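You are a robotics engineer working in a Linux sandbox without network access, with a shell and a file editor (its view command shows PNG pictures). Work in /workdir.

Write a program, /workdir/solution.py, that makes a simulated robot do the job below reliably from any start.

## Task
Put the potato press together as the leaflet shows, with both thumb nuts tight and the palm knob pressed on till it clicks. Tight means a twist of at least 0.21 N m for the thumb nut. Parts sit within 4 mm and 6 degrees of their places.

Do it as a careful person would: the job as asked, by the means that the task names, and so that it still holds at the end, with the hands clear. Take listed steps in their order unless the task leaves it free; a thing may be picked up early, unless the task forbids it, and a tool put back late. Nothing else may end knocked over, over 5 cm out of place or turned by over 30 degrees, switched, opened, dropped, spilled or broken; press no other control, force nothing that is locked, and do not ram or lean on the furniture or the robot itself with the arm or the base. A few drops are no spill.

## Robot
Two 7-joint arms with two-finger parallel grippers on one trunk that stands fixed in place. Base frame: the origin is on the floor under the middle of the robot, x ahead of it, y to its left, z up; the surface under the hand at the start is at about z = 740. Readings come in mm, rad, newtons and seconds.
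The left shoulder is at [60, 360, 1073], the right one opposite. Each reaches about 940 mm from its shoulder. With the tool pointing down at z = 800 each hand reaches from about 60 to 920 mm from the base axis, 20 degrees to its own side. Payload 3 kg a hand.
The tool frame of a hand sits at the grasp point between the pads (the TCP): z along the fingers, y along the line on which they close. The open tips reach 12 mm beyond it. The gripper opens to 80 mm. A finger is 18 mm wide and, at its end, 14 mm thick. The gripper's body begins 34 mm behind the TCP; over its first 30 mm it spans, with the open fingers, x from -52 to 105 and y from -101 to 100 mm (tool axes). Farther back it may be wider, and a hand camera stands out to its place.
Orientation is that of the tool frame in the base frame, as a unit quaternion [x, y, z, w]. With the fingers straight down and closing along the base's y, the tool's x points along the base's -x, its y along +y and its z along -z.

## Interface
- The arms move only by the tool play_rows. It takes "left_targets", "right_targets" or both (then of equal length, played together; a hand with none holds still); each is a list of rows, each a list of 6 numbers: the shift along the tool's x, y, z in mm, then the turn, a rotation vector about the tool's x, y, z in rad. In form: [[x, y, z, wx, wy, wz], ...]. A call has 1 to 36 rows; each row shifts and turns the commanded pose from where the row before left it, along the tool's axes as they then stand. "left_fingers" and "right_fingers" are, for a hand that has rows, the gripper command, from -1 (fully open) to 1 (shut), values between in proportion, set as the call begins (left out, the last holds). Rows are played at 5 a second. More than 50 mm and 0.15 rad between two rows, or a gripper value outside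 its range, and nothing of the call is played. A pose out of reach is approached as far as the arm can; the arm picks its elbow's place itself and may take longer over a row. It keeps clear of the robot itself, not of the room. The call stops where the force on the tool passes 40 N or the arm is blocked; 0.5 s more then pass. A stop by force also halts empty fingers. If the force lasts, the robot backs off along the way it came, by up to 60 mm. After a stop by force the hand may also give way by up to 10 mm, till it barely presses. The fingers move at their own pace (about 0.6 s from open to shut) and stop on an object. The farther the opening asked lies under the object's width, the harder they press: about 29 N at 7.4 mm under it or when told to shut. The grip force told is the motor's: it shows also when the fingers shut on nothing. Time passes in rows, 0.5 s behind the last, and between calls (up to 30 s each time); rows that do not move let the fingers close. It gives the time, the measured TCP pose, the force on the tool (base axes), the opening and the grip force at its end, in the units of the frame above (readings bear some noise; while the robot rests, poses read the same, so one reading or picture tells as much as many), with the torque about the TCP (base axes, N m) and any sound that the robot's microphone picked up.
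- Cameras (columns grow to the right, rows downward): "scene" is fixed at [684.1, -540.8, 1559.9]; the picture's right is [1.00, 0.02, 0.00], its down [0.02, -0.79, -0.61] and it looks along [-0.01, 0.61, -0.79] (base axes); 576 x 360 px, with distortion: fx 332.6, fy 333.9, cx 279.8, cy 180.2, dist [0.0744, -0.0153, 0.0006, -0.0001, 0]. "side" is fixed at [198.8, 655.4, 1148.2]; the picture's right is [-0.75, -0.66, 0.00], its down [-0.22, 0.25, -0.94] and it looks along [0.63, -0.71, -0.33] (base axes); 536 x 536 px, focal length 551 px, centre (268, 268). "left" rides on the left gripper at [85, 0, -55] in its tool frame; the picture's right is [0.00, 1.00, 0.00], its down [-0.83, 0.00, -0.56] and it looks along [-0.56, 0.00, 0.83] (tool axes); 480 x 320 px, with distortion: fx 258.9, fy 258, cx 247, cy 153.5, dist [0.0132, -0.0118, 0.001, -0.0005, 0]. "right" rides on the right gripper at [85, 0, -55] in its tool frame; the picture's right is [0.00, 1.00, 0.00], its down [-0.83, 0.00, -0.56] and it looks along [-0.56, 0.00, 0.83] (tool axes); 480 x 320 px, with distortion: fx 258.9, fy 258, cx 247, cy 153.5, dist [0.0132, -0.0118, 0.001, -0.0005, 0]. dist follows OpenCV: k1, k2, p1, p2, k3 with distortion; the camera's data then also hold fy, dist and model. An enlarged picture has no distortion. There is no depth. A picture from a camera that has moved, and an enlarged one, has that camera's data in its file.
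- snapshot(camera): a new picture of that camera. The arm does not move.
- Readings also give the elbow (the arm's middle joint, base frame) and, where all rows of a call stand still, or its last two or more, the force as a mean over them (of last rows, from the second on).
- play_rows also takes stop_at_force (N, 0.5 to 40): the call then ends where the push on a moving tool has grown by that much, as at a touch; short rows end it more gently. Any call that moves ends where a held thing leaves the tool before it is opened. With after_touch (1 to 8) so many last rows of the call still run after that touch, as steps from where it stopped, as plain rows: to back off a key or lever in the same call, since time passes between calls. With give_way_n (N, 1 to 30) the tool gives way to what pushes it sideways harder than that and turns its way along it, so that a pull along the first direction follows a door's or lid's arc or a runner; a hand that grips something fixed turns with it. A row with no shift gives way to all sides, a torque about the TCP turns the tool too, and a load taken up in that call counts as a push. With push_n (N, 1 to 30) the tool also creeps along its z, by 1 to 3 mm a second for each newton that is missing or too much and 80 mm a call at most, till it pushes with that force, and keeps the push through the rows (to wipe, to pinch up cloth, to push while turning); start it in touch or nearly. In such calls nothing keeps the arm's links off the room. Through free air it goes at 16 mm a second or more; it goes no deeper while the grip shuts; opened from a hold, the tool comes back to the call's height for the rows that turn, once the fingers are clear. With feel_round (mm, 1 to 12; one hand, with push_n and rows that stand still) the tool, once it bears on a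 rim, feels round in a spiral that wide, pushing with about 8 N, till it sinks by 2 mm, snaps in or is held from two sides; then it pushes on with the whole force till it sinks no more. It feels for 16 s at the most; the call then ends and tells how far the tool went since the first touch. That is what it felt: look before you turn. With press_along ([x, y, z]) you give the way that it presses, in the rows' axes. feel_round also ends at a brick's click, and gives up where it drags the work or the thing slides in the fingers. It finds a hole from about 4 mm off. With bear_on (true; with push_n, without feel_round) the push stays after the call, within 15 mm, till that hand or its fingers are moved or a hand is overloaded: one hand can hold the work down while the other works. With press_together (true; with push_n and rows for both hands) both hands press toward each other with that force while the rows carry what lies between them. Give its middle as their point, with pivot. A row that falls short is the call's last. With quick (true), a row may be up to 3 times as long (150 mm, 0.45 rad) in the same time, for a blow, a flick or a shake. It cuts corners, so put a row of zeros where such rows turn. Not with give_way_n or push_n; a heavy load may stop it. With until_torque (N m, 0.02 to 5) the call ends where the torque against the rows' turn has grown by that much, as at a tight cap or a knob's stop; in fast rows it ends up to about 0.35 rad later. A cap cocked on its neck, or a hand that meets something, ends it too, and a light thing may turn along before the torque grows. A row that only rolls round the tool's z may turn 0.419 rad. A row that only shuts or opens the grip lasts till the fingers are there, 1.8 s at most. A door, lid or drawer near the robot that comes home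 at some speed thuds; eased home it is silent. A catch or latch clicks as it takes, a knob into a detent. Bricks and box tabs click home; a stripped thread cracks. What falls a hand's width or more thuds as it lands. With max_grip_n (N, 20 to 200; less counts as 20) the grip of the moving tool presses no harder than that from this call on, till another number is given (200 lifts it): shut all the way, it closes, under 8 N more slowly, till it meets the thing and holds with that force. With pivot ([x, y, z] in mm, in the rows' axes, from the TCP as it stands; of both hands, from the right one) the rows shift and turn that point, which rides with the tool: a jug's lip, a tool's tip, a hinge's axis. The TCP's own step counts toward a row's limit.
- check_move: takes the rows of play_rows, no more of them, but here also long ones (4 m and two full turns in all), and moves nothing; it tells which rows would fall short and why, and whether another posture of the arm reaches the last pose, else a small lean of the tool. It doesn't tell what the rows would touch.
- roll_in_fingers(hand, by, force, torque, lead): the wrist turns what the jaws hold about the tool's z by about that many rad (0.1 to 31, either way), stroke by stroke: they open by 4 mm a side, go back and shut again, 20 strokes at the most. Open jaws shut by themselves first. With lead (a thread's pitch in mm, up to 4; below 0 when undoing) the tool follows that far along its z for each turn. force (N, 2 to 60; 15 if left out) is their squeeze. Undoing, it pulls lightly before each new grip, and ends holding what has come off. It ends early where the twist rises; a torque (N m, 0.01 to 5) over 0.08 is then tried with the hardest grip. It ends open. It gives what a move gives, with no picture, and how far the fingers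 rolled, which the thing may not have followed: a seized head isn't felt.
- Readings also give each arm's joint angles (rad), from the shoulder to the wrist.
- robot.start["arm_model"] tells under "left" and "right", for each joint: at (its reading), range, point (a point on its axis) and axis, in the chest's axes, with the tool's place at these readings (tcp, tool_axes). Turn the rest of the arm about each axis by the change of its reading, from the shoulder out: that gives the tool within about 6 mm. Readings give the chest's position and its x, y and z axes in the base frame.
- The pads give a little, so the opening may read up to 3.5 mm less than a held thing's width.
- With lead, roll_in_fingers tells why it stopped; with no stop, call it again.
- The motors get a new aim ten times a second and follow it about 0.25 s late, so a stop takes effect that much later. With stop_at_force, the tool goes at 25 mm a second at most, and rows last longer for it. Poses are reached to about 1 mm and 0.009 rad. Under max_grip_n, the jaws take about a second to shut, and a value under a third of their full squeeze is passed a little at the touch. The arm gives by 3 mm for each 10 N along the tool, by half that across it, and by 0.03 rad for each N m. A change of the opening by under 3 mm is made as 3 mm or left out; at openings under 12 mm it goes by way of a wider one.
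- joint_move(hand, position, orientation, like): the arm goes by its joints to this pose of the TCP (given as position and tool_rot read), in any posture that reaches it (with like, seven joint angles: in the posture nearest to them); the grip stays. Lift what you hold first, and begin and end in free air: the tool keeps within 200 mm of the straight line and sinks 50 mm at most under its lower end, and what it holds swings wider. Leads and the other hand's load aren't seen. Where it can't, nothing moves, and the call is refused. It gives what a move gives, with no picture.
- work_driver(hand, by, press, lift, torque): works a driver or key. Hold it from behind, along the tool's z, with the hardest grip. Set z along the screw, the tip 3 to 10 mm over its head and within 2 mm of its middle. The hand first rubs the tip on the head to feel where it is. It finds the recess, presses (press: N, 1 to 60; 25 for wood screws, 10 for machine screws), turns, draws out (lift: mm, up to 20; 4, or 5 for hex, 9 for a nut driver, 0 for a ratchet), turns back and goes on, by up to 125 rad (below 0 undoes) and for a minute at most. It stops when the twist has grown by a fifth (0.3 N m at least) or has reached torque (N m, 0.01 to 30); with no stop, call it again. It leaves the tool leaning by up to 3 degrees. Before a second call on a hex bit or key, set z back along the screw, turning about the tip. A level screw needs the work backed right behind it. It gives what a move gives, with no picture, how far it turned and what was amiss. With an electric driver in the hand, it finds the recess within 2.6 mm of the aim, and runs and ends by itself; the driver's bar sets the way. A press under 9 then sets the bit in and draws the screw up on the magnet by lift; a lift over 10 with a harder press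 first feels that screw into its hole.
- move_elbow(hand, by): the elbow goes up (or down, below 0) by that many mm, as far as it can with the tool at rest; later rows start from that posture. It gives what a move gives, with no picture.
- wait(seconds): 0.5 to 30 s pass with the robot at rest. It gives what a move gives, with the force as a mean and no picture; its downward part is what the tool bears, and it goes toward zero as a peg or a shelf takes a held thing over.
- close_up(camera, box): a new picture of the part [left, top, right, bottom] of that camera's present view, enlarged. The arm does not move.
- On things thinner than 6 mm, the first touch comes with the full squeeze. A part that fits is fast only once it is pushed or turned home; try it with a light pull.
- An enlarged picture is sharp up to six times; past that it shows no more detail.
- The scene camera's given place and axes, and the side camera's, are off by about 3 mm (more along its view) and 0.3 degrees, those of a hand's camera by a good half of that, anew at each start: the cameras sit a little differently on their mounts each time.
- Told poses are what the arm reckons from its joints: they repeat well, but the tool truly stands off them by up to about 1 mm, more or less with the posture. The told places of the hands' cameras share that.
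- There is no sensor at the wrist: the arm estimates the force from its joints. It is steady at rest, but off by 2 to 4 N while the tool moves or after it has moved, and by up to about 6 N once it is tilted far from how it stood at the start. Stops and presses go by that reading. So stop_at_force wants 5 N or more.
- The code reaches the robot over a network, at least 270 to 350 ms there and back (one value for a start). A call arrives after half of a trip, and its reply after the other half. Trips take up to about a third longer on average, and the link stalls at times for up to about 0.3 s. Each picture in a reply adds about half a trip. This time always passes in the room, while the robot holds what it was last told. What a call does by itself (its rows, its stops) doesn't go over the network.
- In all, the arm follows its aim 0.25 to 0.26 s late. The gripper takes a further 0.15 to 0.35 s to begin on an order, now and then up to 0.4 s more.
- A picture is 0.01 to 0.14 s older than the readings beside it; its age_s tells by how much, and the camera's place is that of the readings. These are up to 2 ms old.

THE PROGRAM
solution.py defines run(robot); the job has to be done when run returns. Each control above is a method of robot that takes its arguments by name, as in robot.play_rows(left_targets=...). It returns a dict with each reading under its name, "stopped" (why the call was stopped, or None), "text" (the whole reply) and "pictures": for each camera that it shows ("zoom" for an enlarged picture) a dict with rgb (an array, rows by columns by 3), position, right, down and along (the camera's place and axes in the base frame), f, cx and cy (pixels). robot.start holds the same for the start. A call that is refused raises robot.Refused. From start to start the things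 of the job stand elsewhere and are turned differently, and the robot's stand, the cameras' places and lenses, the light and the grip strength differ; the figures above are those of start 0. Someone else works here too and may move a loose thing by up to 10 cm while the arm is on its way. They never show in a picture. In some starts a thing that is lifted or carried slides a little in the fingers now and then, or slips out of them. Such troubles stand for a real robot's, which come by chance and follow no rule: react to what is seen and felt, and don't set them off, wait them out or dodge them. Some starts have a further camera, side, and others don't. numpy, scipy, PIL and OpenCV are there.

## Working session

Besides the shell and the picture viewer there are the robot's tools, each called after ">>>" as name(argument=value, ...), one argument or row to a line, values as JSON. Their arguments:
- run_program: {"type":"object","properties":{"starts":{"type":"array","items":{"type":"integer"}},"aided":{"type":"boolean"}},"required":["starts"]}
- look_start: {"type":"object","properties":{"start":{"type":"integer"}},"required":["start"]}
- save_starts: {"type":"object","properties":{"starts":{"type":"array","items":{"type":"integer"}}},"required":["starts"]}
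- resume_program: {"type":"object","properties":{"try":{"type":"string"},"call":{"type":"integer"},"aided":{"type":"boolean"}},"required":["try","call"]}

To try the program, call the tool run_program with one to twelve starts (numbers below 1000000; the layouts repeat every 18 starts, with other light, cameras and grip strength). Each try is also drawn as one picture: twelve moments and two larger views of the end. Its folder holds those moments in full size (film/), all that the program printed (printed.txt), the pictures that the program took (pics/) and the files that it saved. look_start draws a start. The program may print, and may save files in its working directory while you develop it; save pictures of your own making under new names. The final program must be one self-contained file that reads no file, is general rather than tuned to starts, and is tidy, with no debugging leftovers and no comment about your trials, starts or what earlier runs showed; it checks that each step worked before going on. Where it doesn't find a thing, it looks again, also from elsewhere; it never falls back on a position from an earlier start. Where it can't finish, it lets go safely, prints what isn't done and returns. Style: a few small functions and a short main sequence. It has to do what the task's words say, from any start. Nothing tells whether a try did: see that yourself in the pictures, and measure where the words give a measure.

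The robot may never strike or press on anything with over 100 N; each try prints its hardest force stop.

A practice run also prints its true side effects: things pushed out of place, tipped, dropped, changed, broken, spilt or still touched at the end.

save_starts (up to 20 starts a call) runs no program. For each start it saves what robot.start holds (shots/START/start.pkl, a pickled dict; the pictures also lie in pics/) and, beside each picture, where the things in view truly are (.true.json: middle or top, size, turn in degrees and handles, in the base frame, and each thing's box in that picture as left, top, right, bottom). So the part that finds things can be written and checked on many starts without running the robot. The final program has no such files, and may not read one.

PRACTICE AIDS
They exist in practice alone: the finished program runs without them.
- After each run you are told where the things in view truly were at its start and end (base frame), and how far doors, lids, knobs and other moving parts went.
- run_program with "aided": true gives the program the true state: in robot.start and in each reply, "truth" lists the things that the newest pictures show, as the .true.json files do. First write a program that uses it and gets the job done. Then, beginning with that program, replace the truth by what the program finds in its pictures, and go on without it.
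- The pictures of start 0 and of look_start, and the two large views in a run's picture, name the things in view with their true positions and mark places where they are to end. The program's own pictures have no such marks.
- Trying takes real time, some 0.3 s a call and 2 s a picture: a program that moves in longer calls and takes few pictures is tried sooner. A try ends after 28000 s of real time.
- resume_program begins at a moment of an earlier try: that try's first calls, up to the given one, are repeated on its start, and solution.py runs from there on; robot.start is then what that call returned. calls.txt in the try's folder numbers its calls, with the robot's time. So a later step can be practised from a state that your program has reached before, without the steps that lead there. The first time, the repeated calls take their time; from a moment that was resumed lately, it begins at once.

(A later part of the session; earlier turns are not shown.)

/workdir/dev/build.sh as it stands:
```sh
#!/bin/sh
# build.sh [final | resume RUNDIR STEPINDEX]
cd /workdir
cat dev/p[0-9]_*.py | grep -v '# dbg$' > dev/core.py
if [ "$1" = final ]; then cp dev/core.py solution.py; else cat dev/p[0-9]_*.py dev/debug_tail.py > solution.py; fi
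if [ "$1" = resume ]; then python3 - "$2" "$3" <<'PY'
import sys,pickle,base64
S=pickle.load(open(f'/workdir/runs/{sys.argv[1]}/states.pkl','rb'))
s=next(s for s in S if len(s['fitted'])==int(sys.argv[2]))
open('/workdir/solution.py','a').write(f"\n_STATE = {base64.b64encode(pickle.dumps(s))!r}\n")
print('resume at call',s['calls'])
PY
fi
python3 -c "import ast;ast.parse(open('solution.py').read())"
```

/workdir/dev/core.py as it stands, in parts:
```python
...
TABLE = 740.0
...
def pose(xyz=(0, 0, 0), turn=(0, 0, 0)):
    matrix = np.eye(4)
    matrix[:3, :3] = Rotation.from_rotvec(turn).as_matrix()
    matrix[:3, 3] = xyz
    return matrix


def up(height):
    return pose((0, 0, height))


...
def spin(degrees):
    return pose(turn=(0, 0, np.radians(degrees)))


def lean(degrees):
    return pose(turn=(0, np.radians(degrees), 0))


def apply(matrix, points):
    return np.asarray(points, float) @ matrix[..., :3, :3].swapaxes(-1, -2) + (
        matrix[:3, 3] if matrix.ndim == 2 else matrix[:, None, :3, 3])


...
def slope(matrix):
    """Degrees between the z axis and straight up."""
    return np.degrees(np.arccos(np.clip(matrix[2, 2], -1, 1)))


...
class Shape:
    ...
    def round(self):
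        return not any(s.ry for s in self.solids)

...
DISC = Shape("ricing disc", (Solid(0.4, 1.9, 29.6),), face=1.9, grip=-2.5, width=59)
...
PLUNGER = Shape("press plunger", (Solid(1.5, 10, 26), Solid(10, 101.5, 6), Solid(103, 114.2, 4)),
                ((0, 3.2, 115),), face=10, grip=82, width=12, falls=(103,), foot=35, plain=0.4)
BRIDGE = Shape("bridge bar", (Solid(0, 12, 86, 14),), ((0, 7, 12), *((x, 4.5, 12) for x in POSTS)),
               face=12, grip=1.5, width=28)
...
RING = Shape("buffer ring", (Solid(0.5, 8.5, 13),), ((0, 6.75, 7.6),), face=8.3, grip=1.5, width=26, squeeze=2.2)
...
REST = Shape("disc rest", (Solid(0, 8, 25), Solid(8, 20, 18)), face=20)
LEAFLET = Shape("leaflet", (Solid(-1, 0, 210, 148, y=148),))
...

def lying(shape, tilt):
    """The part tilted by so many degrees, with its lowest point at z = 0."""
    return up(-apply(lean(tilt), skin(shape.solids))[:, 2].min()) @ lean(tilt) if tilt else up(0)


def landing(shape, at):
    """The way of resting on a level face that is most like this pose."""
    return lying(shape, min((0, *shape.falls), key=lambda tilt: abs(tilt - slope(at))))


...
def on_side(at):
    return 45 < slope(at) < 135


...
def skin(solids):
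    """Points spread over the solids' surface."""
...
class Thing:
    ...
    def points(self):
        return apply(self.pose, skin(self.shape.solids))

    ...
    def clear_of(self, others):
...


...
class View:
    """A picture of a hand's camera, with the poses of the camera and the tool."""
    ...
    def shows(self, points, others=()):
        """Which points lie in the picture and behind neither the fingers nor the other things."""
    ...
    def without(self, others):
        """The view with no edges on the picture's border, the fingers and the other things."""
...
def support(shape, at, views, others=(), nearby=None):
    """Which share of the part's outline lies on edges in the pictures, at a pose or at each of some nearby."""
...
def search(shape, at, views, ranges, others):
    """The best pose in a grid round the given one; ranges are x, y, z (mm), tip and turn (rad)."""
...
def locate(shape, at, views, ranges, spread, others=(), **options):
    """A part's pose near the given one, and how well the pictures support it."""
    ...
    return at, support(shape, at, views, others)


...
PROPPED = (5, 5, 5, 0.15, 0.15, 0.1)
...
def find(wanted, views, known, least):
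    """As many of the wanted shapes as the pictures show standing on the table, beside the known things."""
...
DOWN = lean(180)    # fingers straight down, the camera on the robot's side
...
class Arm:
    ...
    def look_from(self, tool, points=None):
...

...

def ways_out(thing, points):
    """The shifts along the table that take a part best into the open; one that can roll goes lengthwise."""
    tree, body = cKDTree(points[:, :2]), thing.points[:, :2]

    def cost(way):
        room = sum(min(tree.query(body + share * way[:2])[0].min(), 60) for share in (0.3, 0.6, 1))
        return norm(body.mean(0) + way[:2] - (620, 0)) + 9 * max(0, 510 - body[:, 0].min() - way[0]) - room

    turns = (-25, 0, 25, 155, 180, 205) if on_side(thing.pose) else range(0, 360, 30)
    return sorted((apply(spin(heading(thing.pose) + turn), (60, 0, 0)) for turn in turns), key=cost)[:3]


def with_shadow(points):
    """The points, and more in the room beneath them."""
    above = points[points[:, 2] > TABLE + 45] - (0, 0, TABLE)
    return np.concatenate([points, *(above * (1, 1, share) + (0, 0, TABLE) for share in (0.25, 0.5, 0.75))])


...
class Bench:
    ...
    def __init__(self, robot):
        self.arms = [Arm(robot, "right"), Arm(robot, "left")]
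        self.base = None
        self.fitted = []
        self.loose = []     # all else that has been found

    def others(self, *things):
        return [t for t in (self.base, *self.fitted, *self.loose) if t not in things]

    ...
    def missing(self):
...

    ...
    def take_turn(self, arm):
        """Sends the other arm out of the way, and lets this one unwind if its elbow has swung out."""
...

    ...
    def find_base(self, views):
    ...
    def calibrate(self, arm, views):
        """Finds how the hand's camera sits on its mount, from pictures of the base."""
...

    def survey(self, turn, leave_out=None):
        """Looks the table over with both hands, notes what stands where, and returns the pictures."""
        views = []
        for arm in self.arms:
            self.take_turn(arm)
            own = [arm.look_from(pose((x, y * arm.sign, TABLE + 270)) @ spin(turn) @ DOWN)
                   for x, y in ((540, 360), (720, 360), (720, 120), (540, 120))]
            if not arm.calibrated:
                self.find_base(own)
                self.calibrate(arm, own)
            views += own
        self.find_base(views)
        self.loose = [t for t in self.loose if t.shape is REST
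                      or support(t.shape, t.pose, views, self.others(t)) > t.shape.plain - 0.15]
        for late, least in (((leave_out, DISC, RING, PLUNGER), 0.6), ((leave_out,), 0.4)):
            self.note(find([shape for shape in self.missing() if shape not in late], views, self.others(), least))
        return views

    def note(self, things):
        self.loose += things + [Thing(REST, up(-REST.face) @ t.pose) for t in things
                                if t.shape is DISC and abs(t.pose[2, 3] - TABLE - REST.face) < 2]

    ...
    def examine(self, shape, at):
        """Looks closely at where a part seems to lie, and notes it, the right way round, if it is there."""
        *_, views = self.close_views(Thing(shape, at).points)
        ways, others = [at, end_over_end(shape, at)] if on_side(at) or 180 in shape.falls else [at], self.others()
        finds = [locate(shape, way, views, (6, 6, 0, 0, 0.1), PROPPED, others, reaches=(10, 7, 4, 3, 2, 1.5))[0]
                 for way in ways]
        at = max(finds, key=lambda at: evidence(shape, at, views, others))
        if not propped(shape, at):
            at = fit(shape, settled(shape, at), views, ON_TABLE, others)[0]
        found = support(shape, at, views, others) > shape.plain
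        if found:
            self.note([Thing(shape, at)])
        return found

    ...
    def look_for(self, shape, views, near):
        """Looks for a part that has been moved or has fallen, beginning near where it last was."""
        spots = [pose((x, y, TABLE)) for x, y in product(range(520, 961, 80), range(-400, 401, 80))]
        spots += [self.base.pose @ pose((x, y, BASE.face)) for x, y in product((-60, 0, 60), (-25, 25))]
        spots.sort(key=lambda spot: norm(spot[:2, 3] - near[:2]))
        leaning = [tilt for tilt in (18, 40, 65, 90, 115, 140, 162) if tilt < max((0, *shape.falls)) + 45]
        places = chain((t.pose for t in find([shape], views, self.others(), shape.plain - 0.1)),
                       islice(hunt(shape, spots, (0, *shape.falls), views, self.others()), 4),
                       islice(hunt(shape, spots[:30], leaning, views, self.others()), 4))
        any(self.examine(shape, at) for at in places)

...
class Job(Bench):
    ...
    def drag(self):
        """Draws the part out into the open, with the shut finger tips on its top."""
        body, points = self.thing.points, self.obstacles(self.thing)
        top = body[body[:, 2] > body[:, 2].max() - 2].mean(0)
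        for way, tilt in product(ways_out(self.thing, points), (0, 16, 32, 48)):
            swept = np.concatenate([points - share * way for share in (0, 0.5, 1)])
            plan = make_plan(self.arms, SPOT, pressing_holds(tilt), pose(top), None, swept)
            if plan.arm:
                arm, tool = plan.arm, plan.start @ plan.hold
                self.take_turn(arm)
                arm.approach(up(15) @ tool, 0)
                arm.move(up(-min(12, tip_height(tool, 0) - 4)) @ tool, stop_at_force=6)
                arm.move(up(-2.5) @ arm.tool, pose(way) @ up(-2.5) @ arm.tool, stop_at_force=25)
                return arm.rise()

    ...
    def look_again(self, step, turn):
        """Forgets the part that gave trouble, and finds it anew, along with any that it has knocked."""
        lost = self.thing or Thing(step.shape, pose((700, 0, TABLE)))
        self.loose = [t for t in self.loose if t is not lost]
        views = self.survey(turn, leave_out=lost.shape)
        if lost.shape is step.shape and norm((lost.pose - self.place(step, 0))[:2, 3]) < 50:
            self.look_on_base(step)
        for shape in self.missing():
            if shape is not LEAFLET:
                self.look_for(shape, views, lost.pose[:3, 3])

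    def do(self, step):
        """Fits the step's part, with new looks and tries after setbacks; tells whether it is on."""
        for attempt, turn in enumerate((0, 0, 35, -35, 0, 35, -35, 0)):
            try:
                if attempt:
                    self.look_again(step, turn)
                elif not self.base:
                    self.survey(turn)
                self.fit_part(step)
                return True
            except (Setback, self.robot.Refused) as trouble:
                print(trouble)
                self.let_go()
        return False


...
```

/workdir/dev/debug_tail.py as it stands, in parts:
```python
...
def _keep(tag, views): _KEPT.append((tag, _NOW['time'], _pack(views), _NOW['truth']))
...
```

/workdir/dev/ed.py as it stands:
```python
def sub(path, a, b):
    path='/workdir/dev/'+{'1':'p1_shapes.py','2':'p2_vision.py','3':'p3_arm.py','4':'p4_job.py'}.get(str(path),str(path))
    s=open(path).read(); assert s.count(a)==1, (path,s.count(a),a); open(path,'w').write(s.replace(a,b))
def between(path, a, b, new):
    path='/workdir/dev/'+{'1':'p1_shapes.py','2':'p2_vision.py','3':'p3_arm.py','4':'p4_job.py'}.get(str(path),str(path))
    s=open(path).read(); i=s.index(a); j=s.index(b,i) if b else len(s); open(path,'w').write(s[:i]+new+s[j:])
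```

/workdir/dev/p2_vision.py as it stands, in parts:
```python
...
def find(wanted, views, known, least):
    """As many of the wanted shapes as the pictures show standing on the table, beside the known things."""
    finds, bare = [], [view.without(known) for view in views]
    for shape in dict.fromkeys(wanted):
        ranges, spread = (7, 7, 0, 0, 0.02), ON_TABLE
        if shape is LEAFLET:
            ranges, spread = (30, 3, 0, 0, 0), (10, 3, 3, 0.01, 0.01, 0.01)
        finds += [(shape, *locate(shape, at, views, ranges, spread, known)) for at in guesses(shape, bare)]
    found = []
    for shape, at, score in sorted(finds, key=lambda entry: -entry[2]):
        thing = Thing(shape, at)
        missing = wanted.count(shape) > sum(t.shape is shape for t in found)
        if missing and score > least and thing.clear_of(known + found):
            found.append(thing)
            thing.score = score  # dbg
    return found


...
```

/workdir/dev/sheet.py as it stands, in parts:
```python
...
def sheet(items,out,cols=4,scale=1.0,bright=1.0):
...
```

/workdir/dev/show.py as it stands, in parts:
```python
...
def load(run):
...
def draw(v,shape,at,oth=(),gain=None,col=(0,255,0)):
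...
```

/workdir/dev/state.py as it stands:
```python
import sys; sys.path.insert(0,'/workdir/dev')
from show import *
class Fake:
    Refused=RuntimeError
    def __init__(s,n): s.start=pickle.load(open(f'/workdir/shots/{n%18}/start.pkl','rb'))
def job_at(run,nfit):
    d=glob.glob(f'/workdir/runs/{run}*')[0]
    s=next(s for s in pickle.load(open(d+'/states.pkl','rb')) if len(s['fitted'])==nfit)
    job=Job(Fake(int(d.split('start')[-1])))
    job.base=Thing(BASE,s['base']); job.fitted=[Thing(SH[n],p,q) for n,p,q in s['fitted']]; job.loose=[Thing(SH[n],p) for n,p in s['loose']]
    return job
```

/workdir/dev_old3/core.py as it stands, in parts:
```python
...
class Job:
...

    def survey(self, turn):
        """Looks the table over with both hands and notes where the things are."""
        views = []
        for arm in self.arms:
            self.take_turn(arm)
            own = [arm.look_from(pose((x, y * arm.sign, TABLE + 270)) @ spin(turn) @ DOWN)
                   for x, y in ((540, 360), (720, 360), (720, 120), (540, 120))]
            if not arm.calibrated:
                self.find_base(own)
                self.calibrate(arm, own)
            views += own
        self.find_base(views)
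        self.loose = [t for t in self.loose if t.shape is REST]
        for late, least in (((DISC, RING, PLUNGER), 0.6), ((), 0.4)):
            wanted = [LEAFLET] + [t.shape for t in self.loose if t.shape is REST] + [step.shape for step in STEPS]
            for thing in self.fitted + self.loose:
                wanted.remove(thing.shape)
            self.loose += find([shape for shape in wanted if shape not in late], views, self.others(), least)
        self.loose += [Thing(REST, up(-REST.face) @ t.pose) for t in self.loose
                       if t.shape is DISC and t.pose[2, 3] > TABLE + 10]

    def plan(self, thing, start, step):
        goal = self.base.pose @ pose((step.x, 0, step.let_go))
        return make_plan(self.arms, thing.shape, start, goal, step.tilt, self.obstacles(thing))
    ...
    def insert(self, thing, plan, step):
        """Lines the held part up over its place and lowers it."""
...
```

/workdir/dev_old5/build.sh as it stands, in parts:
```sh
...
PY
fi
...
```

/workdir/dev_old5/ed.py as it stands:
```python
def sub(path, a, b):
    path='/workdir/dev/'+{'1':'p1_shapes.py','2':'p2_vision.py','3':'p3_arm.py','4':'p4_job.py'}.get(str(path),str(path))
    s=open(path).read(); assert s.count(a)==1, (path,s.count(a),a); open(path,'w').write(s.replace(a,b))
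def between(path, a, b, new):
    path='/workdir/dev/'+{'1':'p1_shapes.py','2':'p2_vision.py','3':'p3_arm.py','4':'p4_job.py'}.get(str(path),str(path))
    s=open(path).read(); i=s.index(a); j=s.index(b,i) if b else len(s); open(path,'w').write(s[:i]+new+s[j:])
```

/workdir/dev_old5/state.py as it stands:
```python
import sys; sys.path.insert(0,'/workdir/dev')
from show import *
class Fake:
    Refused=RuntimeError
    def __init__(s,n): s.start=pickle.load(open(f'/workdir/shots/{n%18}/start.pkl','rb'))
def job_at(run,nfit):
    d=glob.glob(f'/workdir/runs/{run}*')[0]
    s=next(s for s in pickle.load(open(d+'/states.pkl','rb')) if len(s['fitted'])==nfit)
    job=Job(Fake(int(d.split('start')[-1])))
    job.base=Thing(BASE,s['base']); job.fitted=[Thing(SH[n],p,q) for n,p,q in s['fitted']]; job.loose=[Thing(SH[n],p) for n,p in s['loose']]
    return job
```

View /workdir/pics/a.png

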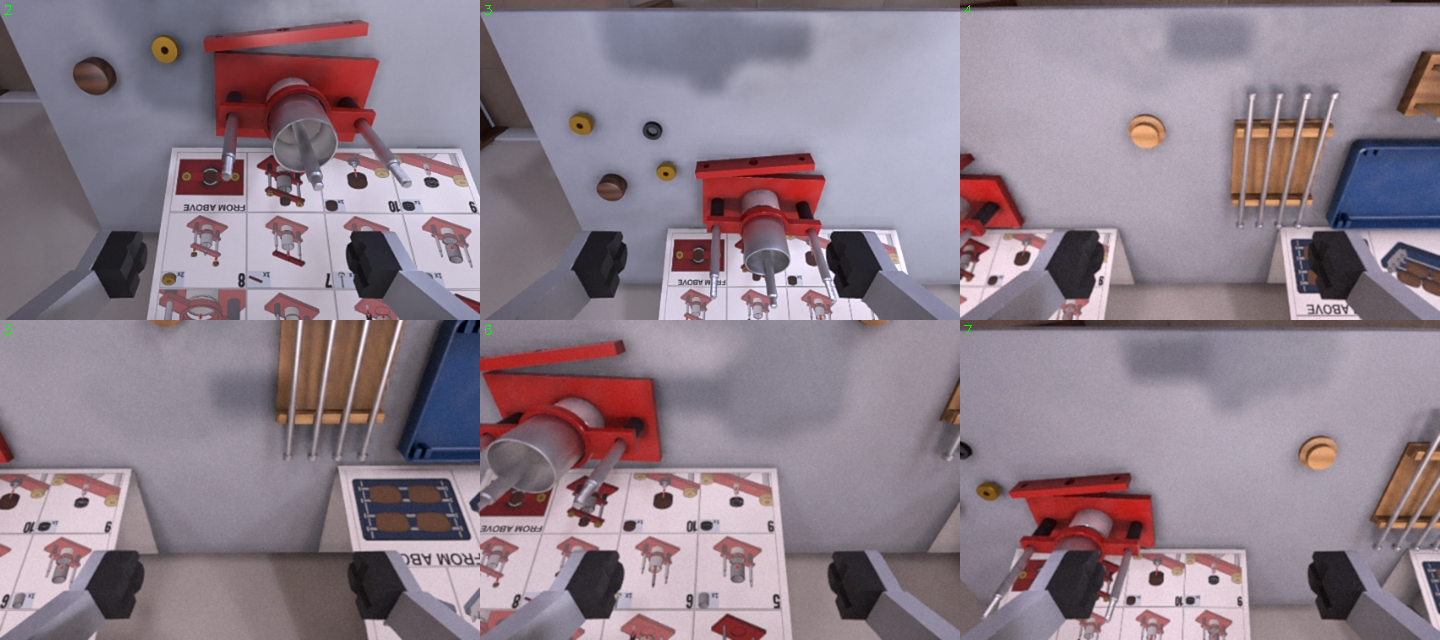

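```bash
cd /workdir/dev; python3 - <<'EOF'
from ed import *
between(1, 'def lying(shape, tilt):', 'def landing(', '''def lying(shape, tilt):
    """The part tilted by so many degrees, a long one about its length, with its lowest point at z = 0."""
    tipped = lean(tilt) if shape.round else pose(turn=(np.radians(tilt), 0, 0))
    return up(-apply(tipped, skin(shape.solids))[:, 2].min()) @ tipped if tilt else up(0)


''')
between(4, 'def ways_out(', 'def with_shadow(', '''def ways_out(thing, points):
    """The shifts along the table that take a part best into the open; one on its side goes along its axis."""
    tree, body = cKDTree(points[:, :2]), thing.points[:, :2]

    def cost(way):
        room = sum(min(tree.query(body + share * way[:2])[0].min(), 60) for share in (0.3, 0.6, 1))
        return norm(body.mean(0) + way[:2] - (620, 0)) + 9 * max(0, 510 - body[:, 0].min() - way[0]) - room

    axis = np.degrees(np.arctan2(thing.pose[1, 2], thing.pose[0, 2]))
    turns = axis + np.array([-25, 0, 25, 155, 180, 205]) if on_side(thing.pose) else range(0, 360, 30)
    return sorted((apply(spin(turn), (60, 0, 0)) for turn in turns), key=cost)[:3]


''')
sub(4, '''        top = body[body[:, 2] > body[:, 2].max() - 2].mean(0)
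''', '''        middle = apply(self.thing.pose, (0, 0, self.thing.shape.height / 2))[:2]
        aside = norm(body[:, :2] - middle, axis=1)
        top = np.r_[middle, body[aside < aside.min() + 8, 2].max()]
''')
sub(4, '''        self.loose = []     # all else that has been found
''', '''        self.loose = []     # all else that has been found
        self.backdrop = []  # the first pictures of the table, without the things of the job
''')
between(4, '    def survey(self', '    def note(self', '''    def survey(self, turn):
        """Looks the table over with both hands and forgets what has gone; the first time, it notes what is there."""
        views = []
        for arm in self.arms:
            self.take_turn(arm)
            own = [arm.look_from(pose((x, y * arm.sign, TABLE + 270)) @ spin(turn) @ DOWN)
                   for x, y in ((540, 360), (720, 360), (720, 120), (540, 120))]
            if not arm.calibrated:
                self.find_base(own)
                self.calibrate(arm, own)
            views += own
        self.find_base(views)
        self.loose = [t for t in self.loose if t.shape in (REST, LEAFLET)
                      or support(t.shape, t.pose, views, self.others(t)) > t.shape.plain - 0.15]
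        if not self.backdrop:
            for faint, least in (((DISC, RING, PLUNGER), 0.6), ((), 0.4)):
                self.note(find([shape for shape in self.missing() if shape not in faint], views, self.others(), least))
            self.backdrop = [view.without(self.others()) for view in views]
        print('survey', ' '.join(f"{t.shape.name.split()[-1]} {t.pose[:2, 3].round()} {getattr(t, 'score', 0):.2f}" for t in self.loose))  # dbg
        _keep('survey', views)  # dbg
        return views

''')
sub(4, '''        found = support(shape, at, views, others) > shape.plain
''', '''        found = support(shape, at, views, others) - 0.35 * support(shape, at, self.backdrop) > shape.plain
        print('   backdrop', support(shape, at, self.backdrop).round(2), found)  # dbg
''')
sub(4, '''        leaning = [tilt for tilt in (18, 40, 65, 90, 115, 140, 162) if tilt < max((0, *shape.falls)) + 45]
''', '''        leaning = [tilt for tilt in (90, 18, 40, 65, 115, 140, 162) if tilt < max((60, *shape.falls)) + 45]
''')
sub(4, '''self.survey(turn, leave_out=lost.shape)''', '''self.survey(turn)''')
EOF
cd ..; dev/build.sh; cat > dev/t48.py <<'EOF'
from state import *
import time
def trial(run,nfit,shape,t,near):
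    job=job_at(run,nfit); K=pickle.load(open(glob.glob(f'/workdir/runs/{run}*')[0]+'/kept.pkl','rb'))
    first=job_at(run,1)
    V0=[View(*v) for v in K[0][2]]
    job.backdrop=[v.without(first.others()) for v in V0]
    job.loose=[x for x in job.loose if x.shape is not shape]
    k=[k for k in K if k[1]>t][0]; V=[View(*v) for v in k[2]]
    t0=time.time()
    job.examine=lambda s,at: print('  examine',at[:3,3].round(),slope(at).round(),support(s,at,V,job.others()).round(2),'backdrop',support(s,at,job.backdrop).round(2),round(time.time()-t0))
    print(run,shape.name); job.look_for(shape,V,np.array(near)); print('  done',round(time.time()-t0))
trial('025_start56',7,BRIDGE,1150,(601,-90,0))
K=pickle.load(open('/workdir/runs/022_start60/kept.pkl','rb')); print([k[1] for k in K])
trial('022_start60',6,PLUNGER,K[-1][1]-1,(633,150,0))
EOF
cd dev; python3 t48.py
```

```text
Still running in the background as job /tmp/bash_jobs.1000/6f7426884e97 (pid 7968).
```

```bash
J=/tmp/bash_jobs.1000/6f7426884e97; cat $J/stdout $J/stderr; cat $J/rc 2>/dev/null; ps aux --sort=-%cpu | head -5 | cut -c1-160; free -m
```

```text
025_start56 bridge bar
  examine [471. -45. 740.] 0.0 0.76 backdrop 0.37 4
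  examine [704. 434. 741.] 8.0 0.55 backdrop 0.48 154
  examine [ 539. -408.  741.] 6.0 0.5 backdrop 0.36 154
  examine [ 500. -307.  741.] 6.0 0.49 backdrop 0.31 154
  examine [ 559. -408.  741.] 5.0 0.46 backdrop 0.36 154
  examine [682. -83. 754.] 89.0 0.9 backdrop 0.18 171
  examine [497. -63. 756.] 95.0 0.68 backdrop 0.37 182
  examine [ 685. -118.  754.] 89.0 0.67 backdrop 0.15 194
  examine [ 497. -153.  754.] 95.0 0.66 backdrop 0.39 204
  done 204
[77.8, 217.8, 627.1, 759.5, 1036.0, 1305.3, 1525.4, 1797.0]
022_start60 press plunger
  examine [ 459. -402.  764.] 99.0 0.38 backdrop 0.09 239
  examine [ 489. -411.  767.] 102.0 0.37 backdrop 0.17 239
  examine [659.  64. 786.] 101.0 0.35 backdrop 0.02 239
  examine [ 487. -389.  767.] 100.0 0.28 backdrop 0.1 239
  examine [667.  55. 783.] 93.0 0.4 backdrop 0.01 856
  examine [456.  -9. 829.] 142.0 0.37 backdrop 0.03 856
  examine [674.  36. 778.] 88.0 0.34 backdrop 0.01 856
  examine [677.  56. 762.] 63.0 0.31 backdrop 0.04 856
  done 856
0
USER       PID %CPU %MEM    VSZ   RSS TTY      STAT START   TIME COMMAND
root         1  0.3  0.3  66056 13784 ?        S<Ll  2026   2:27 /process_api --firecracker-init --addr 0.0.0.0:2024 --max-ws-buffer-size 32768 --block-local-co
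root        15  0.0  0.0      0     0 ?        I     2026   0:05 [rcu_preempt]
643        449  0.0  0.0   7676  1132 ?        Sl    2026   0:03 line_io_tools/binary_backend --uid 1000 --gid 1000 --startup-timeout 60 --env {"AWS_CA_BUNDLE":
               total        used        free      shared  buff/cache   available
Mem:            3984         279        3784          13          89        3705
Swap:              0           0           0
```

```bash
cd /workdir; python3 - <<'EOF'
import sys; sys.path.insert(0,'/workdir/dev')
from show import *
K=pickle.load(open('/workdir/runs/022_start60/kept.pkl','rb'))
k=K[-1]
print([t for t in k[3] if 'plunger' in t['name']])
V=[View(*v) for v in k[2]]
sheet([(str(i),draw(v,None,None)) for i,v in enumerate(V) if i in (2,3,6,7)],'/workdir/pics/a.png',2,1.2)
EOF
```

```text
[{'name': 'press plunger', 'centre': [707.0, 15.0, 764.0], 'size': [52.0, 52.0, 115.0], 'yaw': -148.0, 'tilt': 92, 'foot_top_z': [725.0, 803.0]}]
```

View /workdir/pics/a.png

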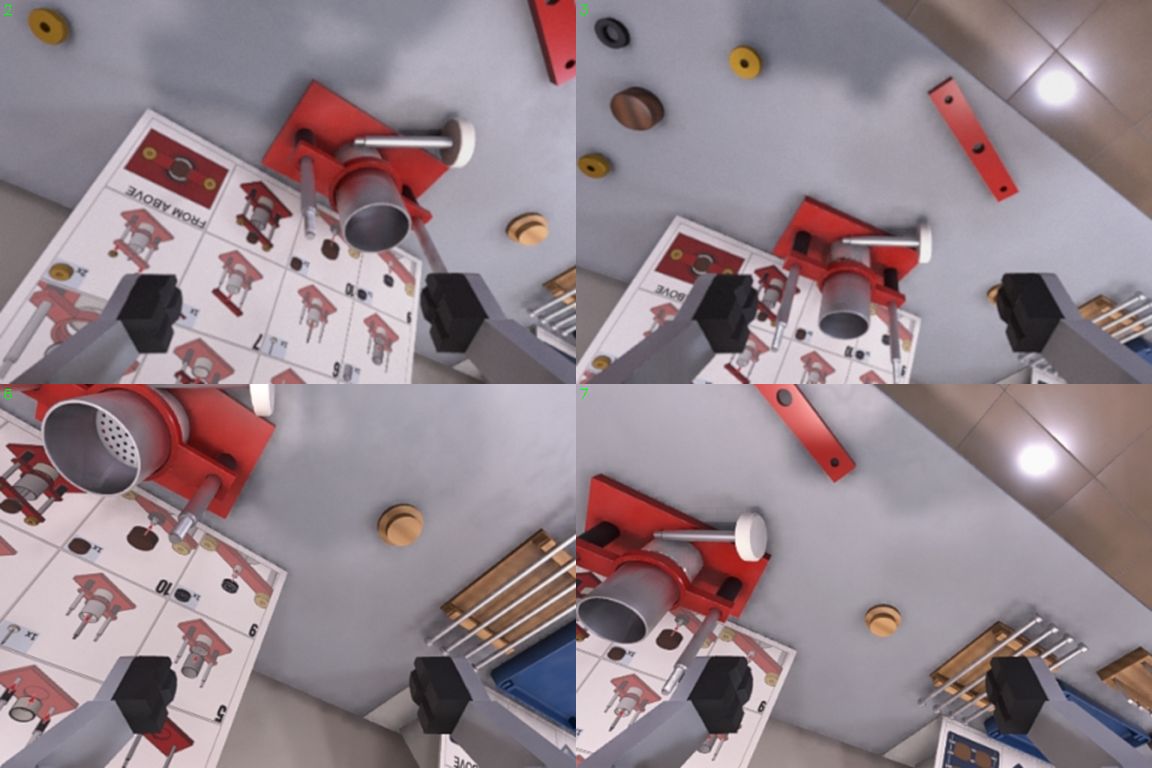

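```bash
cd /workdir/dev; cat > t49.py <<'EOF'
from state import *
import time
run='022_start60'
job=job_at(run,6); K=pickle.load(open(glob.glob(f'/workdir/runs/{run}*')[0]+'/kept.pkl','rb'))
job.loose=[x for x in job.loose if x.shape is not PLUNGER]
known=job.others(); shape=PLUNGER
for k in K[-3:]:
  views=[View(*v) for v in k[2]]; bare=[v.without(known) for v in views]
  for xy in ((680,0),(760,0),(680,-80)):
    for tilt in (90,103):
        t0=time.time()
        spot=pose((*xy,TABLE)); rest=lying(shape,tilt)
        near=[v for v in bare if v.shows(spot[None,:3,3])[0]]
        at = spot @ pose(-apply(rest, (0, 0, shape.grip)) * (1, 1, 0)) @ rest
        a1 = search(shape, at, near, (40, 40, 0, 0, np.pi), ())
        t1=time.time()
        a2, score = locate(shape, a1, views, (4, 4, 0, 0, 0.1), PROPPED, known)
        th=Thing(shape,a2)
        print(xy,tilt,len(near),a1[:3,3].round(),a1[:3,2].round(2),'->',a2[:3,3].round(),a2[:3,2].round(2),score.round(2),th.clear_of(known),round(t1-t0,1),round(time.time()-t1,1))
EOF
python3 t49.py
```

```text
(680, 0) 90 4 [673.  63. 766.] [ 0.57 -0.82  0.  ] -> [674.  62. 769.] [ 0.57 -0.82 -0.08] 0.59 False 2.6 0.4
(680, 0) 103 4 [676.  61. 770.] [ 0.49 -0.84 -0.22] -> [674.  61. 768.] [ 0.55 -0.82 -0.15] 0.55 False 2.4 0.4
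(760, 0) 90 6 [673.  64. 766.] [ 0.57 -0.82  0.  ] -> [673.  62. 769.] [ 0.57 -0.82 -0.08] 0.59 False 4.2 0.4
(760, 0) 103 6 [672.  61. 770.] [ 0.63 -0.75 -0.22] -> [676.  58. 768.] [ 0.62 -0.73 -0.28] 0.59 False 4.1 0.4
(680, -80) 90 5 [ 702. -126.  766.] [0. 1. 0.] -> [ 705. -123.  765.] [-0.02  1.   -0.03] 0.17 True 3.5 0.5
(680, -80) 103 5 [ 703. -123.  770.] [ 0.    0.97 -0.22] -> [ 706. -121.  766.] [-0.03  0.98 -0.18] 0.22 True 3.8 0.4
(680, 0) 90 5 [673.  60. 766.] [ 0.57 -0.82  0.  ] -> [673.  62. 768.] [ 0.57 -0.82 -0.08] 0.54 False 3.0 0.4
(680, 0) 103 5 [674.  62. 770.] [ 0.56 -0.8  -0.22] -> [674.  61. 768.] [ 0.6  -0.78 -0.16] 0.57 False 3.0 0.4
(760, 0) 90 6 [677.  60. 766.] [ 0.57 -0.82  0.  ] -> [674.  61. 768.] [ 0.57 -0.82 -0.08] 0.53 False 3.8 0.4
(760, 0) 103 6 [672.  61. 770.] [ 0.63 -0.75 -0.22] -> [674.  61. 768.] [ 0.6  -0.78 -0.16] 0.58 False 3.8 0.4
(680, -80) 90 5 [ 698. -122.  766.] [0. 1. 0.] -> [ 704. -116.  765.] [-0.07  1.   -0.01] 0.21 False 3.2 0.4
(680, -80) 103 5 [ 703. -120.  770.] [ 0.    0.97 -0.22] -> [ 701. -121.  773.] [ 0.03  0.97 -0.26] 0.2 True 3.7 0.4
(680, 0) 90 4 [673.  59. 766.] [ 0.57 -0.82  0.  ] -> [675.  63. 764.] [ 0.54 -0.84 -0.02] 0.5 False 2.3 0.4
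(680, 0) 103 4 [672.  61. 770.] [ 0.49 -0.84 -0.22] -> [674.  61. 766.] [ 0.58 -0.8  -0.16] 0.57 False 2.3 0.4
(760, 0) 90 6 [673.  60. 766.] [ 0.57 -0.82  0.  ] -> [675.  63. 764.] [ 0.54 -0.84 -0.02] 0.5 False 3.8 0.4
(760, 0) 103 6 [672.  61. 770.] [ 0.63 -0.75 -0.22] -> [674.  61. 766.] [ 0.6  -0.79 -0.14] 0.55 False 3.8 0.4
(680, -80) 90 5 [ 716. -122.  766.] [-0.09  1.    0.  ] -> [ 717. -117.  760.] [-0.08  1.    0.05] 0.23 False 3.1 0.4
(680, -80) 103 5 [ 720. -120.  770.] [ 0.    0.97 -0.22] -> [ 729. -117.  769.] [-0.    0.99 -0.16] 0.12 False 3.5 0.4
```

```bash
cd /workdir/dev; python3 - <<'EOF'
from ed import *
sub(2, '''            thing = Thing(shape, at)
            open_to_view''', '''            thing = Thing(shape, up(6) @ at)    # lifted off what it may lean on
            open_to_view''')
EOF
cd ..; dev/build.sh; sed -n '/^def hunt/,$p' dev/p2_vision.py; echo "_DROPS.update(all=0.35)" >> solution.py
```

```text
def hunt(shape, spots, tilts, views, known):
    """Yields the poses round the spots at which the pictures may show a fallen part, the doubtful ones last."""
    bare, doubtful = [view.without(known) for view in views], []
    for spot, rest in product(spots, [lying(shape, tilt) for tilt in tilts]):
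        near = [view for view in bare if view.shows(spot[None, :3, 3])[0]]
        if near:
            at = spot @ pose(-apply(rest, (0, 0, shape.grip)) * (1, 1, 0)) @ rest
            at = search(shape, at, near, (40, 40, 0, 0, np.pi), ())
            at, score = locate(shape, at, views, (4, 4, 0, 0, 0.1), PROPPED, known)
            thing = Thing(shape, up(6) @ at)    # lifted off what it may lean on
            open_to_view = any(view.shows(thing.points.mean(0)[None], known)[0] for view in near)
            if score > shape.plain - 0.15 and open_to_view and thing.clear_of(known):
                if score > shape.plain - 0.05: print('      hunt', at[:3, 3].round(), slope(at).round(), score.round(2))  # dbg
                if score > shape.plain + 0.05:
                    yield at
                else:
                    doubtful.append((score, at))
    yield from (at for _, at in sorted(doubtful, key=lambda entry: -entry[0]))
```

>>> run_program(
  starts=[63,64,65,66,67,68],
  aided=true,
)

```text
start 63: the program ran to its end; ended at 1832 s after 572 calls; force stops 0; side effects: none; picture: runs/026_start63/film.png
truly, at the start (base frame, mm): press base middle [721.0, -19.0, 825.0], turned -85.0 degrees; mash cup middle [729.0, 153.0, 759.0], turned -72.0 degrees; spacer sleeve middle [854.0, 278.0, 761.0], turned -160.0 degrees; spacer sleeve middle [510.0, 234.0, 761.0], turned -104.0 degrees; hopper cradle middle [568.0, 4.0, 746.0], turned 98.0 degrees; ricing disc middle [673.0, 253.0, 761.0], turned -95.0 degrees; hopper tube middle [761.0, 321.0, 770.0], turned 77.0 degrees; press plunger middle [590.0, 225.0, 797.0], turned -26.0 degrees; bridge bar middle [558.0, -279.0, 746.0], turned 100.0 degrees; buffer ring middle [802.0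, -207.0, 744.0], turned 103.0 degrees; thumb nut middle [757.0, -264.0, 747.0], turned -97.0 degrees; thumb nut middle [681.0, -280.0, 747.0], turned 23.0 degrees; palm knob middle [569.0, -132.0, 752.0], turned -135.0 degrees; disc rest middle [673.0, 253.0, 750.0], turned -95.0 degrees; rack rod middle [695.0, 413.0, 762.0], turned 0.0 degrees; rack rod middle [695.0, 446.0, 762.0], turned 0.0 degrees
truly, at the end (base frame, mm): press base middle [721.0, -19.0, 825.0], turned -85.0 degrees; mash cup middle [721.0, -19.0, 769.0], turned -77.0 degrees; spacer sleeve middle [715.0, 51.0, 777.0], turned 180.0 degrees; spacer sleeve middle [727.0, -90.0, 777.0], turned -93.0 degrees; hopper cradle middle [722.0, -19.0, 804.0], turned 95.0 degrees; ricing disc middle [722.0, -19.0, 802.0], turned -130.0 degrees; hopper tube middle [722.0, -19.0, 834.0], turned 47.0 degrees; press plunger middle [723.0, -19.0, 861.0], turned -41.0 degrees; bridge bar middle [597.0, -79.0, 754.0], turned 81.0 degrees; buffer ring middle [802.0, -207.0, 744.0], turned 103.0 degrees; thumb nut middle [757.0, -264.0, 747.0], turned -97.0 degrees; thumb nut middle [681.0, -280.0, 747.0], turned 23.0 degrees; palm knob middle [562.0, -130.0, 752.0], turned -132.0 degrees; rack rod middle [695.0, 413.0, 762.0], turned 0.0 degrees; rack rod middle [695.0, 446.0, 762.0], turned 0.0 degrees; rack rod middle [695.0, 479.0, 762.0], turned 0.0 degrees

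start 64: the program ran to its end; ended at 1309 s after 444 calls; force stops 0; side effects: none; picture: runs/026_start64/film.png
truly, at the start (base frame, mm): press base middle [760.0, -7.0, 825.0], turned -95.0 degrees; mash cup middle [684.0, 145.0, 759.0], turned 6.0 degrees; spacer sleeve middle [660.0, -62.0, 761.0], turned -79.0 degrees; spacer sleeve middle [833.0, 308.0, 761.0], turned -176.0 degrees; hopper cradle middle [581.0, 9.0, 746.0], turned 98.0 degrees; ricing disc middle [697.0, 231.0, 761.0], turned -94.0 degrees; hopper tube middle [742.0, 337.0, 770.0], turned 138.0 degrees; press plunger middle [581.0, 167.0, 797.0], turned 54.0 degrees; bridge bar middle [573.0, -203.0, 746.0], turned -175.0 degrees; buffer ring middle [641.0, -138.0, 744.0], turned 64.0 degrees; thumb nut middle [571.0, -295.0, 747.0], turned -97.0 degrees; thumb nut middle [910.0, -315.0, 747.0], turned -102.0 degrees; palm knob middle [733.0, -272.0, 752.0], turned 176.0 degrees; rack rod middle [695.0, 413.0, 762.0], turned 0.0 degrees; disc rest middle [697.0, 231.0, 750.0], turned -94.0 degrees; rack rod middle [695.0, 446.0, 762.0], turned 0.0 degrees
truly, at the end (base frame, mm): press base middle [760.0, -7.0, 825.0], turned -95.0 degrees; mash cup middle [760.0, -7.0, 769.0], turned 0.0 degrees; spacer sleeve middle [753.0, -77.0, 777.0], turned -44.0 degrees; spacer sleeve middle [766.0, 63.0, 777.0], turned 162.0 degrees; hopper cradle middle [759.0, -7.0, 804.0], turned 85.0 degrees; ricing disc middle [759.0, -7.0, 802.0], turned -85.0 degrees; hopper tube middle [759.0, -8.0, 833.0], turned 93.0 degrees; press plunger middle [759.0, -8.0, 861.0], turned 34.0 degrees; bridge bar middle [759.0, -7.0, 892.0], turned -95.0 degrees; buffer ring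 middle [759.0, -8.0, 902.0], turned 71.0 degrees; thumb nut middle [753.0, -77.0, 905.0], turned -82.0 degrees; thumb nut middle [766.0, 63.0, 905.0], turned -77.0 degrees; palm knob middle [759.0, -8.0, 921.0], turned -158.0 degrees; rack rod middle [695.0, 413.0, 762.0], turned 0.0 degrees; rack rod middle [695.0, 446.0, 762.0], turned 0.0 degrees; rack rod middle [695.0, 479.0, 762.0], turned 0.0 degrees

start 65: the program ran to its end; ended at 2087 s after 697 calls; force stops 0; side effects: none; picture: runs/026_start65/film.png
truly, at the start (base frame, mm): press base middle [751.0, 29.0, 825.0], turned -93.0 degrees; mash cup middle [693.0, 205.0, 759.0], turned 57.0 degrees; spacer sleeve middle [569.0, 259.0, 761.0], turned -127.0 degrees; spacer sleeve middle [605.0, 119.0, 761.0], turned 171.0 degrees; hopper cradle middle [629.0, -14.0, 746.0], turned 92.0 degrees; ricing disc middle [571.0, 188.0, 761.0], turned -77.0 degrees; hopper tube middle [766.0, 320.0, 770.0], turned 5.0 degrees; press plunger middle [593.0, 348.0, 797.0], turned 156.0 degrees; bridge bar middle [551.0, 30.0, 746.0], turned -90.0 degrees; buffer ring middle [769.0, -280.0, 744.0], turned 22.0 degrees; thumb nut middle [699.0, -154.0, 747.0], turned 163.0 degrees; thumb nut middle [530.0, -99.0, 747.0], turned -157.0 degrees; palm knob middle [633.0, -233.0, 752.0], turned -26.0 degrees; disc rest middle [571.0, 188.0, 750.0], turned -77.0 degrees; rack rod middle [695.0, 463.0, 762.0], turned 0.0 degrees; rack rod middle [695.0, 496.0, 762.0], turned 0.0 degrees
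truly, at the end (base frame, mm): press base middle [750.0, 30.0, 825.0], turned -93.0 degrees; mash cup middle [751.0, 30.0, 769.0], turned 64.0 degrees; spacer sleeve middle [754.0, 100.0, 777.0], turned -107.0 degrees; spacer sleeve middle [748.0, -41.0, 777.0], turned 159.0 degrees; hopper cradle middle [751.0, 30.0, 804.0], turned 87.0 degrees; ricing disc middle [752.0, 30.0, 802.0], turned -105.0 degrees; hopper tube middle [752.0, 30.0, 833.0], turned 137.0 degrees; press plunger middle [751.0, 30.0, 861.0], turned 132.0 degrees; bridge bar middle [751.0, 30.0, 892.0], turned -93.0 degrees; buffer ring middle [752.0, 30.0, 902.0], turned 44.0 degrees; thumb nut middle [754.0, 99.0, 905.0], turned 171.0 degrees; thumb nut middle [747.0, -40.0, 905.0], turned -134.0 degrees; palm knob middle [751.0, 30.0, 920.0], turned -3.0 degrees; rack rod middle [695.0, 463.0, 762.0], turned 0.0 degrees; rack rod middle [695.0, 496.0, 762.0], turned 0.0 degrees; disc rest middle [564.0, 192.0, 750.0], turned -75.0 degrees

start 66: the program ran to its end; ended at 1597 s after 530 calls; force stops 0; side effects: none; picture: runs/026_start66/film.png
truly, at the start (base frame, mm): press base middle [765.0, -20.0, 825.0], turned -90.0 degrees; mash cup middle [757.0, 139.0, 759.0], turned -99.0 degrees; spacer sleeve middle [524.0, 200.0, 761.0], turned -43.0 degrees; spacer sleeve middle [578.0, 343.0, 761.0], turned 10.0 degrees; hopper cradle middle [605.0, 14.0, 746.0], turned -123.0 degrees; ricing disc middle [610.0, 247.0, 761.0], turned -94.0 degrees; hopper tube middle [913.0, 256.0, 770.0], turned 103.0 degrees; press plunger middle [824.0, 337.0, 797.0], turned -45.0 degrees; bridge bar middle [533.0, -181.0, 746.0], turned -103.0 degrees; buffer ring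 middle [718.0, -194.0, 744.0], turned 70.0 degrees; thumb nut middle [541.0, -306.0, 747.0], turned 51.0 degrees; thumb nut middle [741.0, -249.0, 747.0], turned -23.0 degrees; palm knob middle [636.0, -156.0, 752.0], turned -8.0 degrees; disc rest middle [610.0, 247.0, 750.0], turned -94.0 degrees; rack rod middle [695.0, 413.0, 762.0], turned 0.0 degrees; rack rod middle [695.0, 446.0, 762.0], turned 0.0 degrees
truly, at the end (base frame, mm): press base middle [765.0, -20.0, 825.0], turned -90.0 degrees; mash cup middle [766.0, -20.0, 769.0], turned -121.0 degrees; spacer sleeve middle [765.0, -90.0, 777.0], turned 36.0 degrees; spacer sleeve middle [765.0, 50.0, 777.0], turned -76.0 degrees; hopper cradle middle [702.0, 5.0, 759.0], turned -105.0 degrees; ricing disc middle [610.0, 247.0, 761.0], turned -94.0 degrees; hopper tube middle [913.0, 256.0, 770.0], turned 103.0 degrees; press plunger middle [824.0, 337.0, 797.0], turned -45.0 degrees; bridge bar middle [533.0, -181.0, 746.0], turned -103.0 degrees; buffer ring middle [718.0, -194.0, 744.0], turned 70.0 degrees; thumb nut middle [541.0, -306.0, 747.0], turned 51.0 degrees; thumb nut middle [741.0, -249.0, 747.0], turned -23.0 degrees; palm knob middle [636.0, -156.0, 752.0], turned -8.0 degrees; rack rod middle [695.0, 413.0, 762.0], turned 0.0 degrees; disc rest middle [610.0, 247.0, 750.0], turned -94.0 degrees; rack rod middle [695.0, 446.0, 762.0], turned 0.0 degrees

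start 67: the program ran to its end; ended at 1244 s after 425 calls; force stops 0; side effects: none; picture: runs/026_start67/film.png
truly, at the start (base frame, mm): press base middle [767.0, -14.0, 825.0], turned -91.0 degrees; mash cup middle [746.0, 147.0, 759.0], turned 8.0 degrees; spacer sleeve middle [612.0, 364.0, 761.0], turned 134.0 degrees; spacer sleeve middle [635.0, 313.0, 761.0], turned 4.0 degrees; hopper cradle middle [633.0, -95.0, 746.0], turned -90.0 degrees; ricing disc middle [644.0, 244.0, 761.0], turned -98.0 degrees; hopper tube middle [805.0, 298.0, 770.0], turned -159.0 degrees; press plunger middle [639.0, 104.0, 797.0], turned 133.0 degrees; bridge bar middle [540.0, 88.0, 746.0], turned -102.0 degrees; buffer ring middle [552.0, -73.0, 744.0], turned 129.0 degrees; thumb nut middle [713.0, -249.0, 747.0], turned -140.0 degrees; thumb nut middle [656.0, -253.0, 747.0], turned 19.0 degrees; palm knob middle [553.0, -269.0, 752.0], turned 16.0 degrees; disc rest middle [644.0, 244.0, 750.0], turned -98.0 degrees; rack rod middle [695.0, 413.0, 762.0], turned 0.0 degrees; rack rod middle [695.0, 446.0, 762.0], turned 0.0 degrees
truly, at the end (base frame, mm): press base middle [767.0, -13.0, 825.0], turned -91.0 degrees; mash cup middle [767.0, -13.0, 769.0], turned -28.0 degrees; spacer sleeve middle [767.0, -83.0, 777.0], turned 132.0 degrees; spacer sleeve middle [768.0, 57.0, 777.0], turned 29.0 degrees; hopper cradle middle [767.0, -13.0, 804.0], turned -90.0 degrees; ricing disc middle [767.0, -13.0, 802.0], turned -135.0 degrees; hopper tube middle [767.0, -14.0, 833.0], turned 159.0 degrees; press plunger middle [767.0, -14.0, 861.0], turned 124.0 degrees; bridge bar middle [768.0, -13.0, 892.0], turned -91.0 degrees; buffer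 ring middle [768.0, -13.0, 902.0], turned 122.0 degrees; thumb nut middle [768.0, 57.0, 905.0], turned -140.0 degrees; thumb nut middle [766.0, -83.0, 905.0], turned 5.0 degrees; palm knob middle [767.0, -14.0, 920.0], turned 31.0 degrees; rack rod middle [695.0, 413.0, 762.0], turned 0.0 degrees; rack rod middle [695.0, 446.0, 762.0], turned 0.0 degrees; rack rod middle [695.0, 479.0, 762.0], turned 0.0 degrees

start 68: the program ran to its end; ended at 1432 s after 435 calls; force stops 0; side effects: none; picture: runs/026_start68/film.png
truly, at the start (base frame, mm): press base middle [765.0, -5.0, 825.0], turned -89.0 degrees; mash cup middle [853.0, 247.0, 759.0], turned 4.0 degrees; spacer sleeve middle [607.0, 98.0, 761.0], turned -118.0 degrees; spacer sleeve middle [558.0, 178.0, 761.0], turned -150.0 degrees; hopper cradle middle [644.0, -21.0, 746.0], turned -92.0 degrees; ricing disc middle [664.0, 248.0, 761.0], turned -86.0 degrees; hopper tube middle [663.0, 330.0, 770.0], turned -100.0 degrees; press plunger middle [709.0, 148.0, 797.0], turned -125.0 degrees; bridge bar middle [554.0, -1.0, 746.0], turned 85.0 degrees; buffer ring middle [764.0, -351.0, 744.0], turned -135.0 degrees; thumb nut middle [521.0, -191.0, 747.0], turned -30.0 degrees; thumb nut middle [731.0, -270.0, 747.0], turned 69.0 degrees; palm knob middle [667.0, -234.0, 752.0], turned 120.0 degrees; disc rest middle [664.0, 248.0, 750.0], turned -86.0 degrees; rack rod middle [695.0, 413.0, 762.0], turned 0.0 degrees; rack rod middle [695.0, 446.0, 762.0], turned 0.0 degrees
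truly, at the end (base frame, mm): press base middle [765.0, -5.0, 825.0], turned -89.0 degrees; mash cup middle [765.0, -4.0, 769.0], turned -39.0 degrees; spacer sleeve middle [763.0, 66.0, 777.0], turned -163.0 degrees; spacer sleeve middle [766.0, -75.0, 777.0], turned -176.0 degrees; hopper cradle middle [765.0, -4.0, 804.0], turned -88.0 degrees; ricing disc middle [764.0, -3.0, 802.0], turned -80.0 degrees; hopper tube middle [764.0, -4.0, 833.0], turned -139.0 degrees; press plunger middle [763.0, -4.0, 861.0], turned -145.0 degrees; bridge bar middle [765.0, -4.0, 892.0], turned 91.0 degrees; buffer ring middle [764.0, -4.0, 902.0], turned -91.0 degrees; thumb nut middle [766.0, -75.0, 905.0], turned 178.0 degrees; thumb nut middle [763.0, 65.0, 905.0], turned 127.0 degrees; palm knob middle [763.0, -4.0, 920.0], turned 137.0 degrees; rack rod middle [695.0, 413.0, 762.0], turned 0.0 degrees; rack rod middle [695.0, 446.0, 762.0], turned 0.0 degrees; rack rod middle [695.0, 479.0, 762.0], turned 0.0 degrees
```

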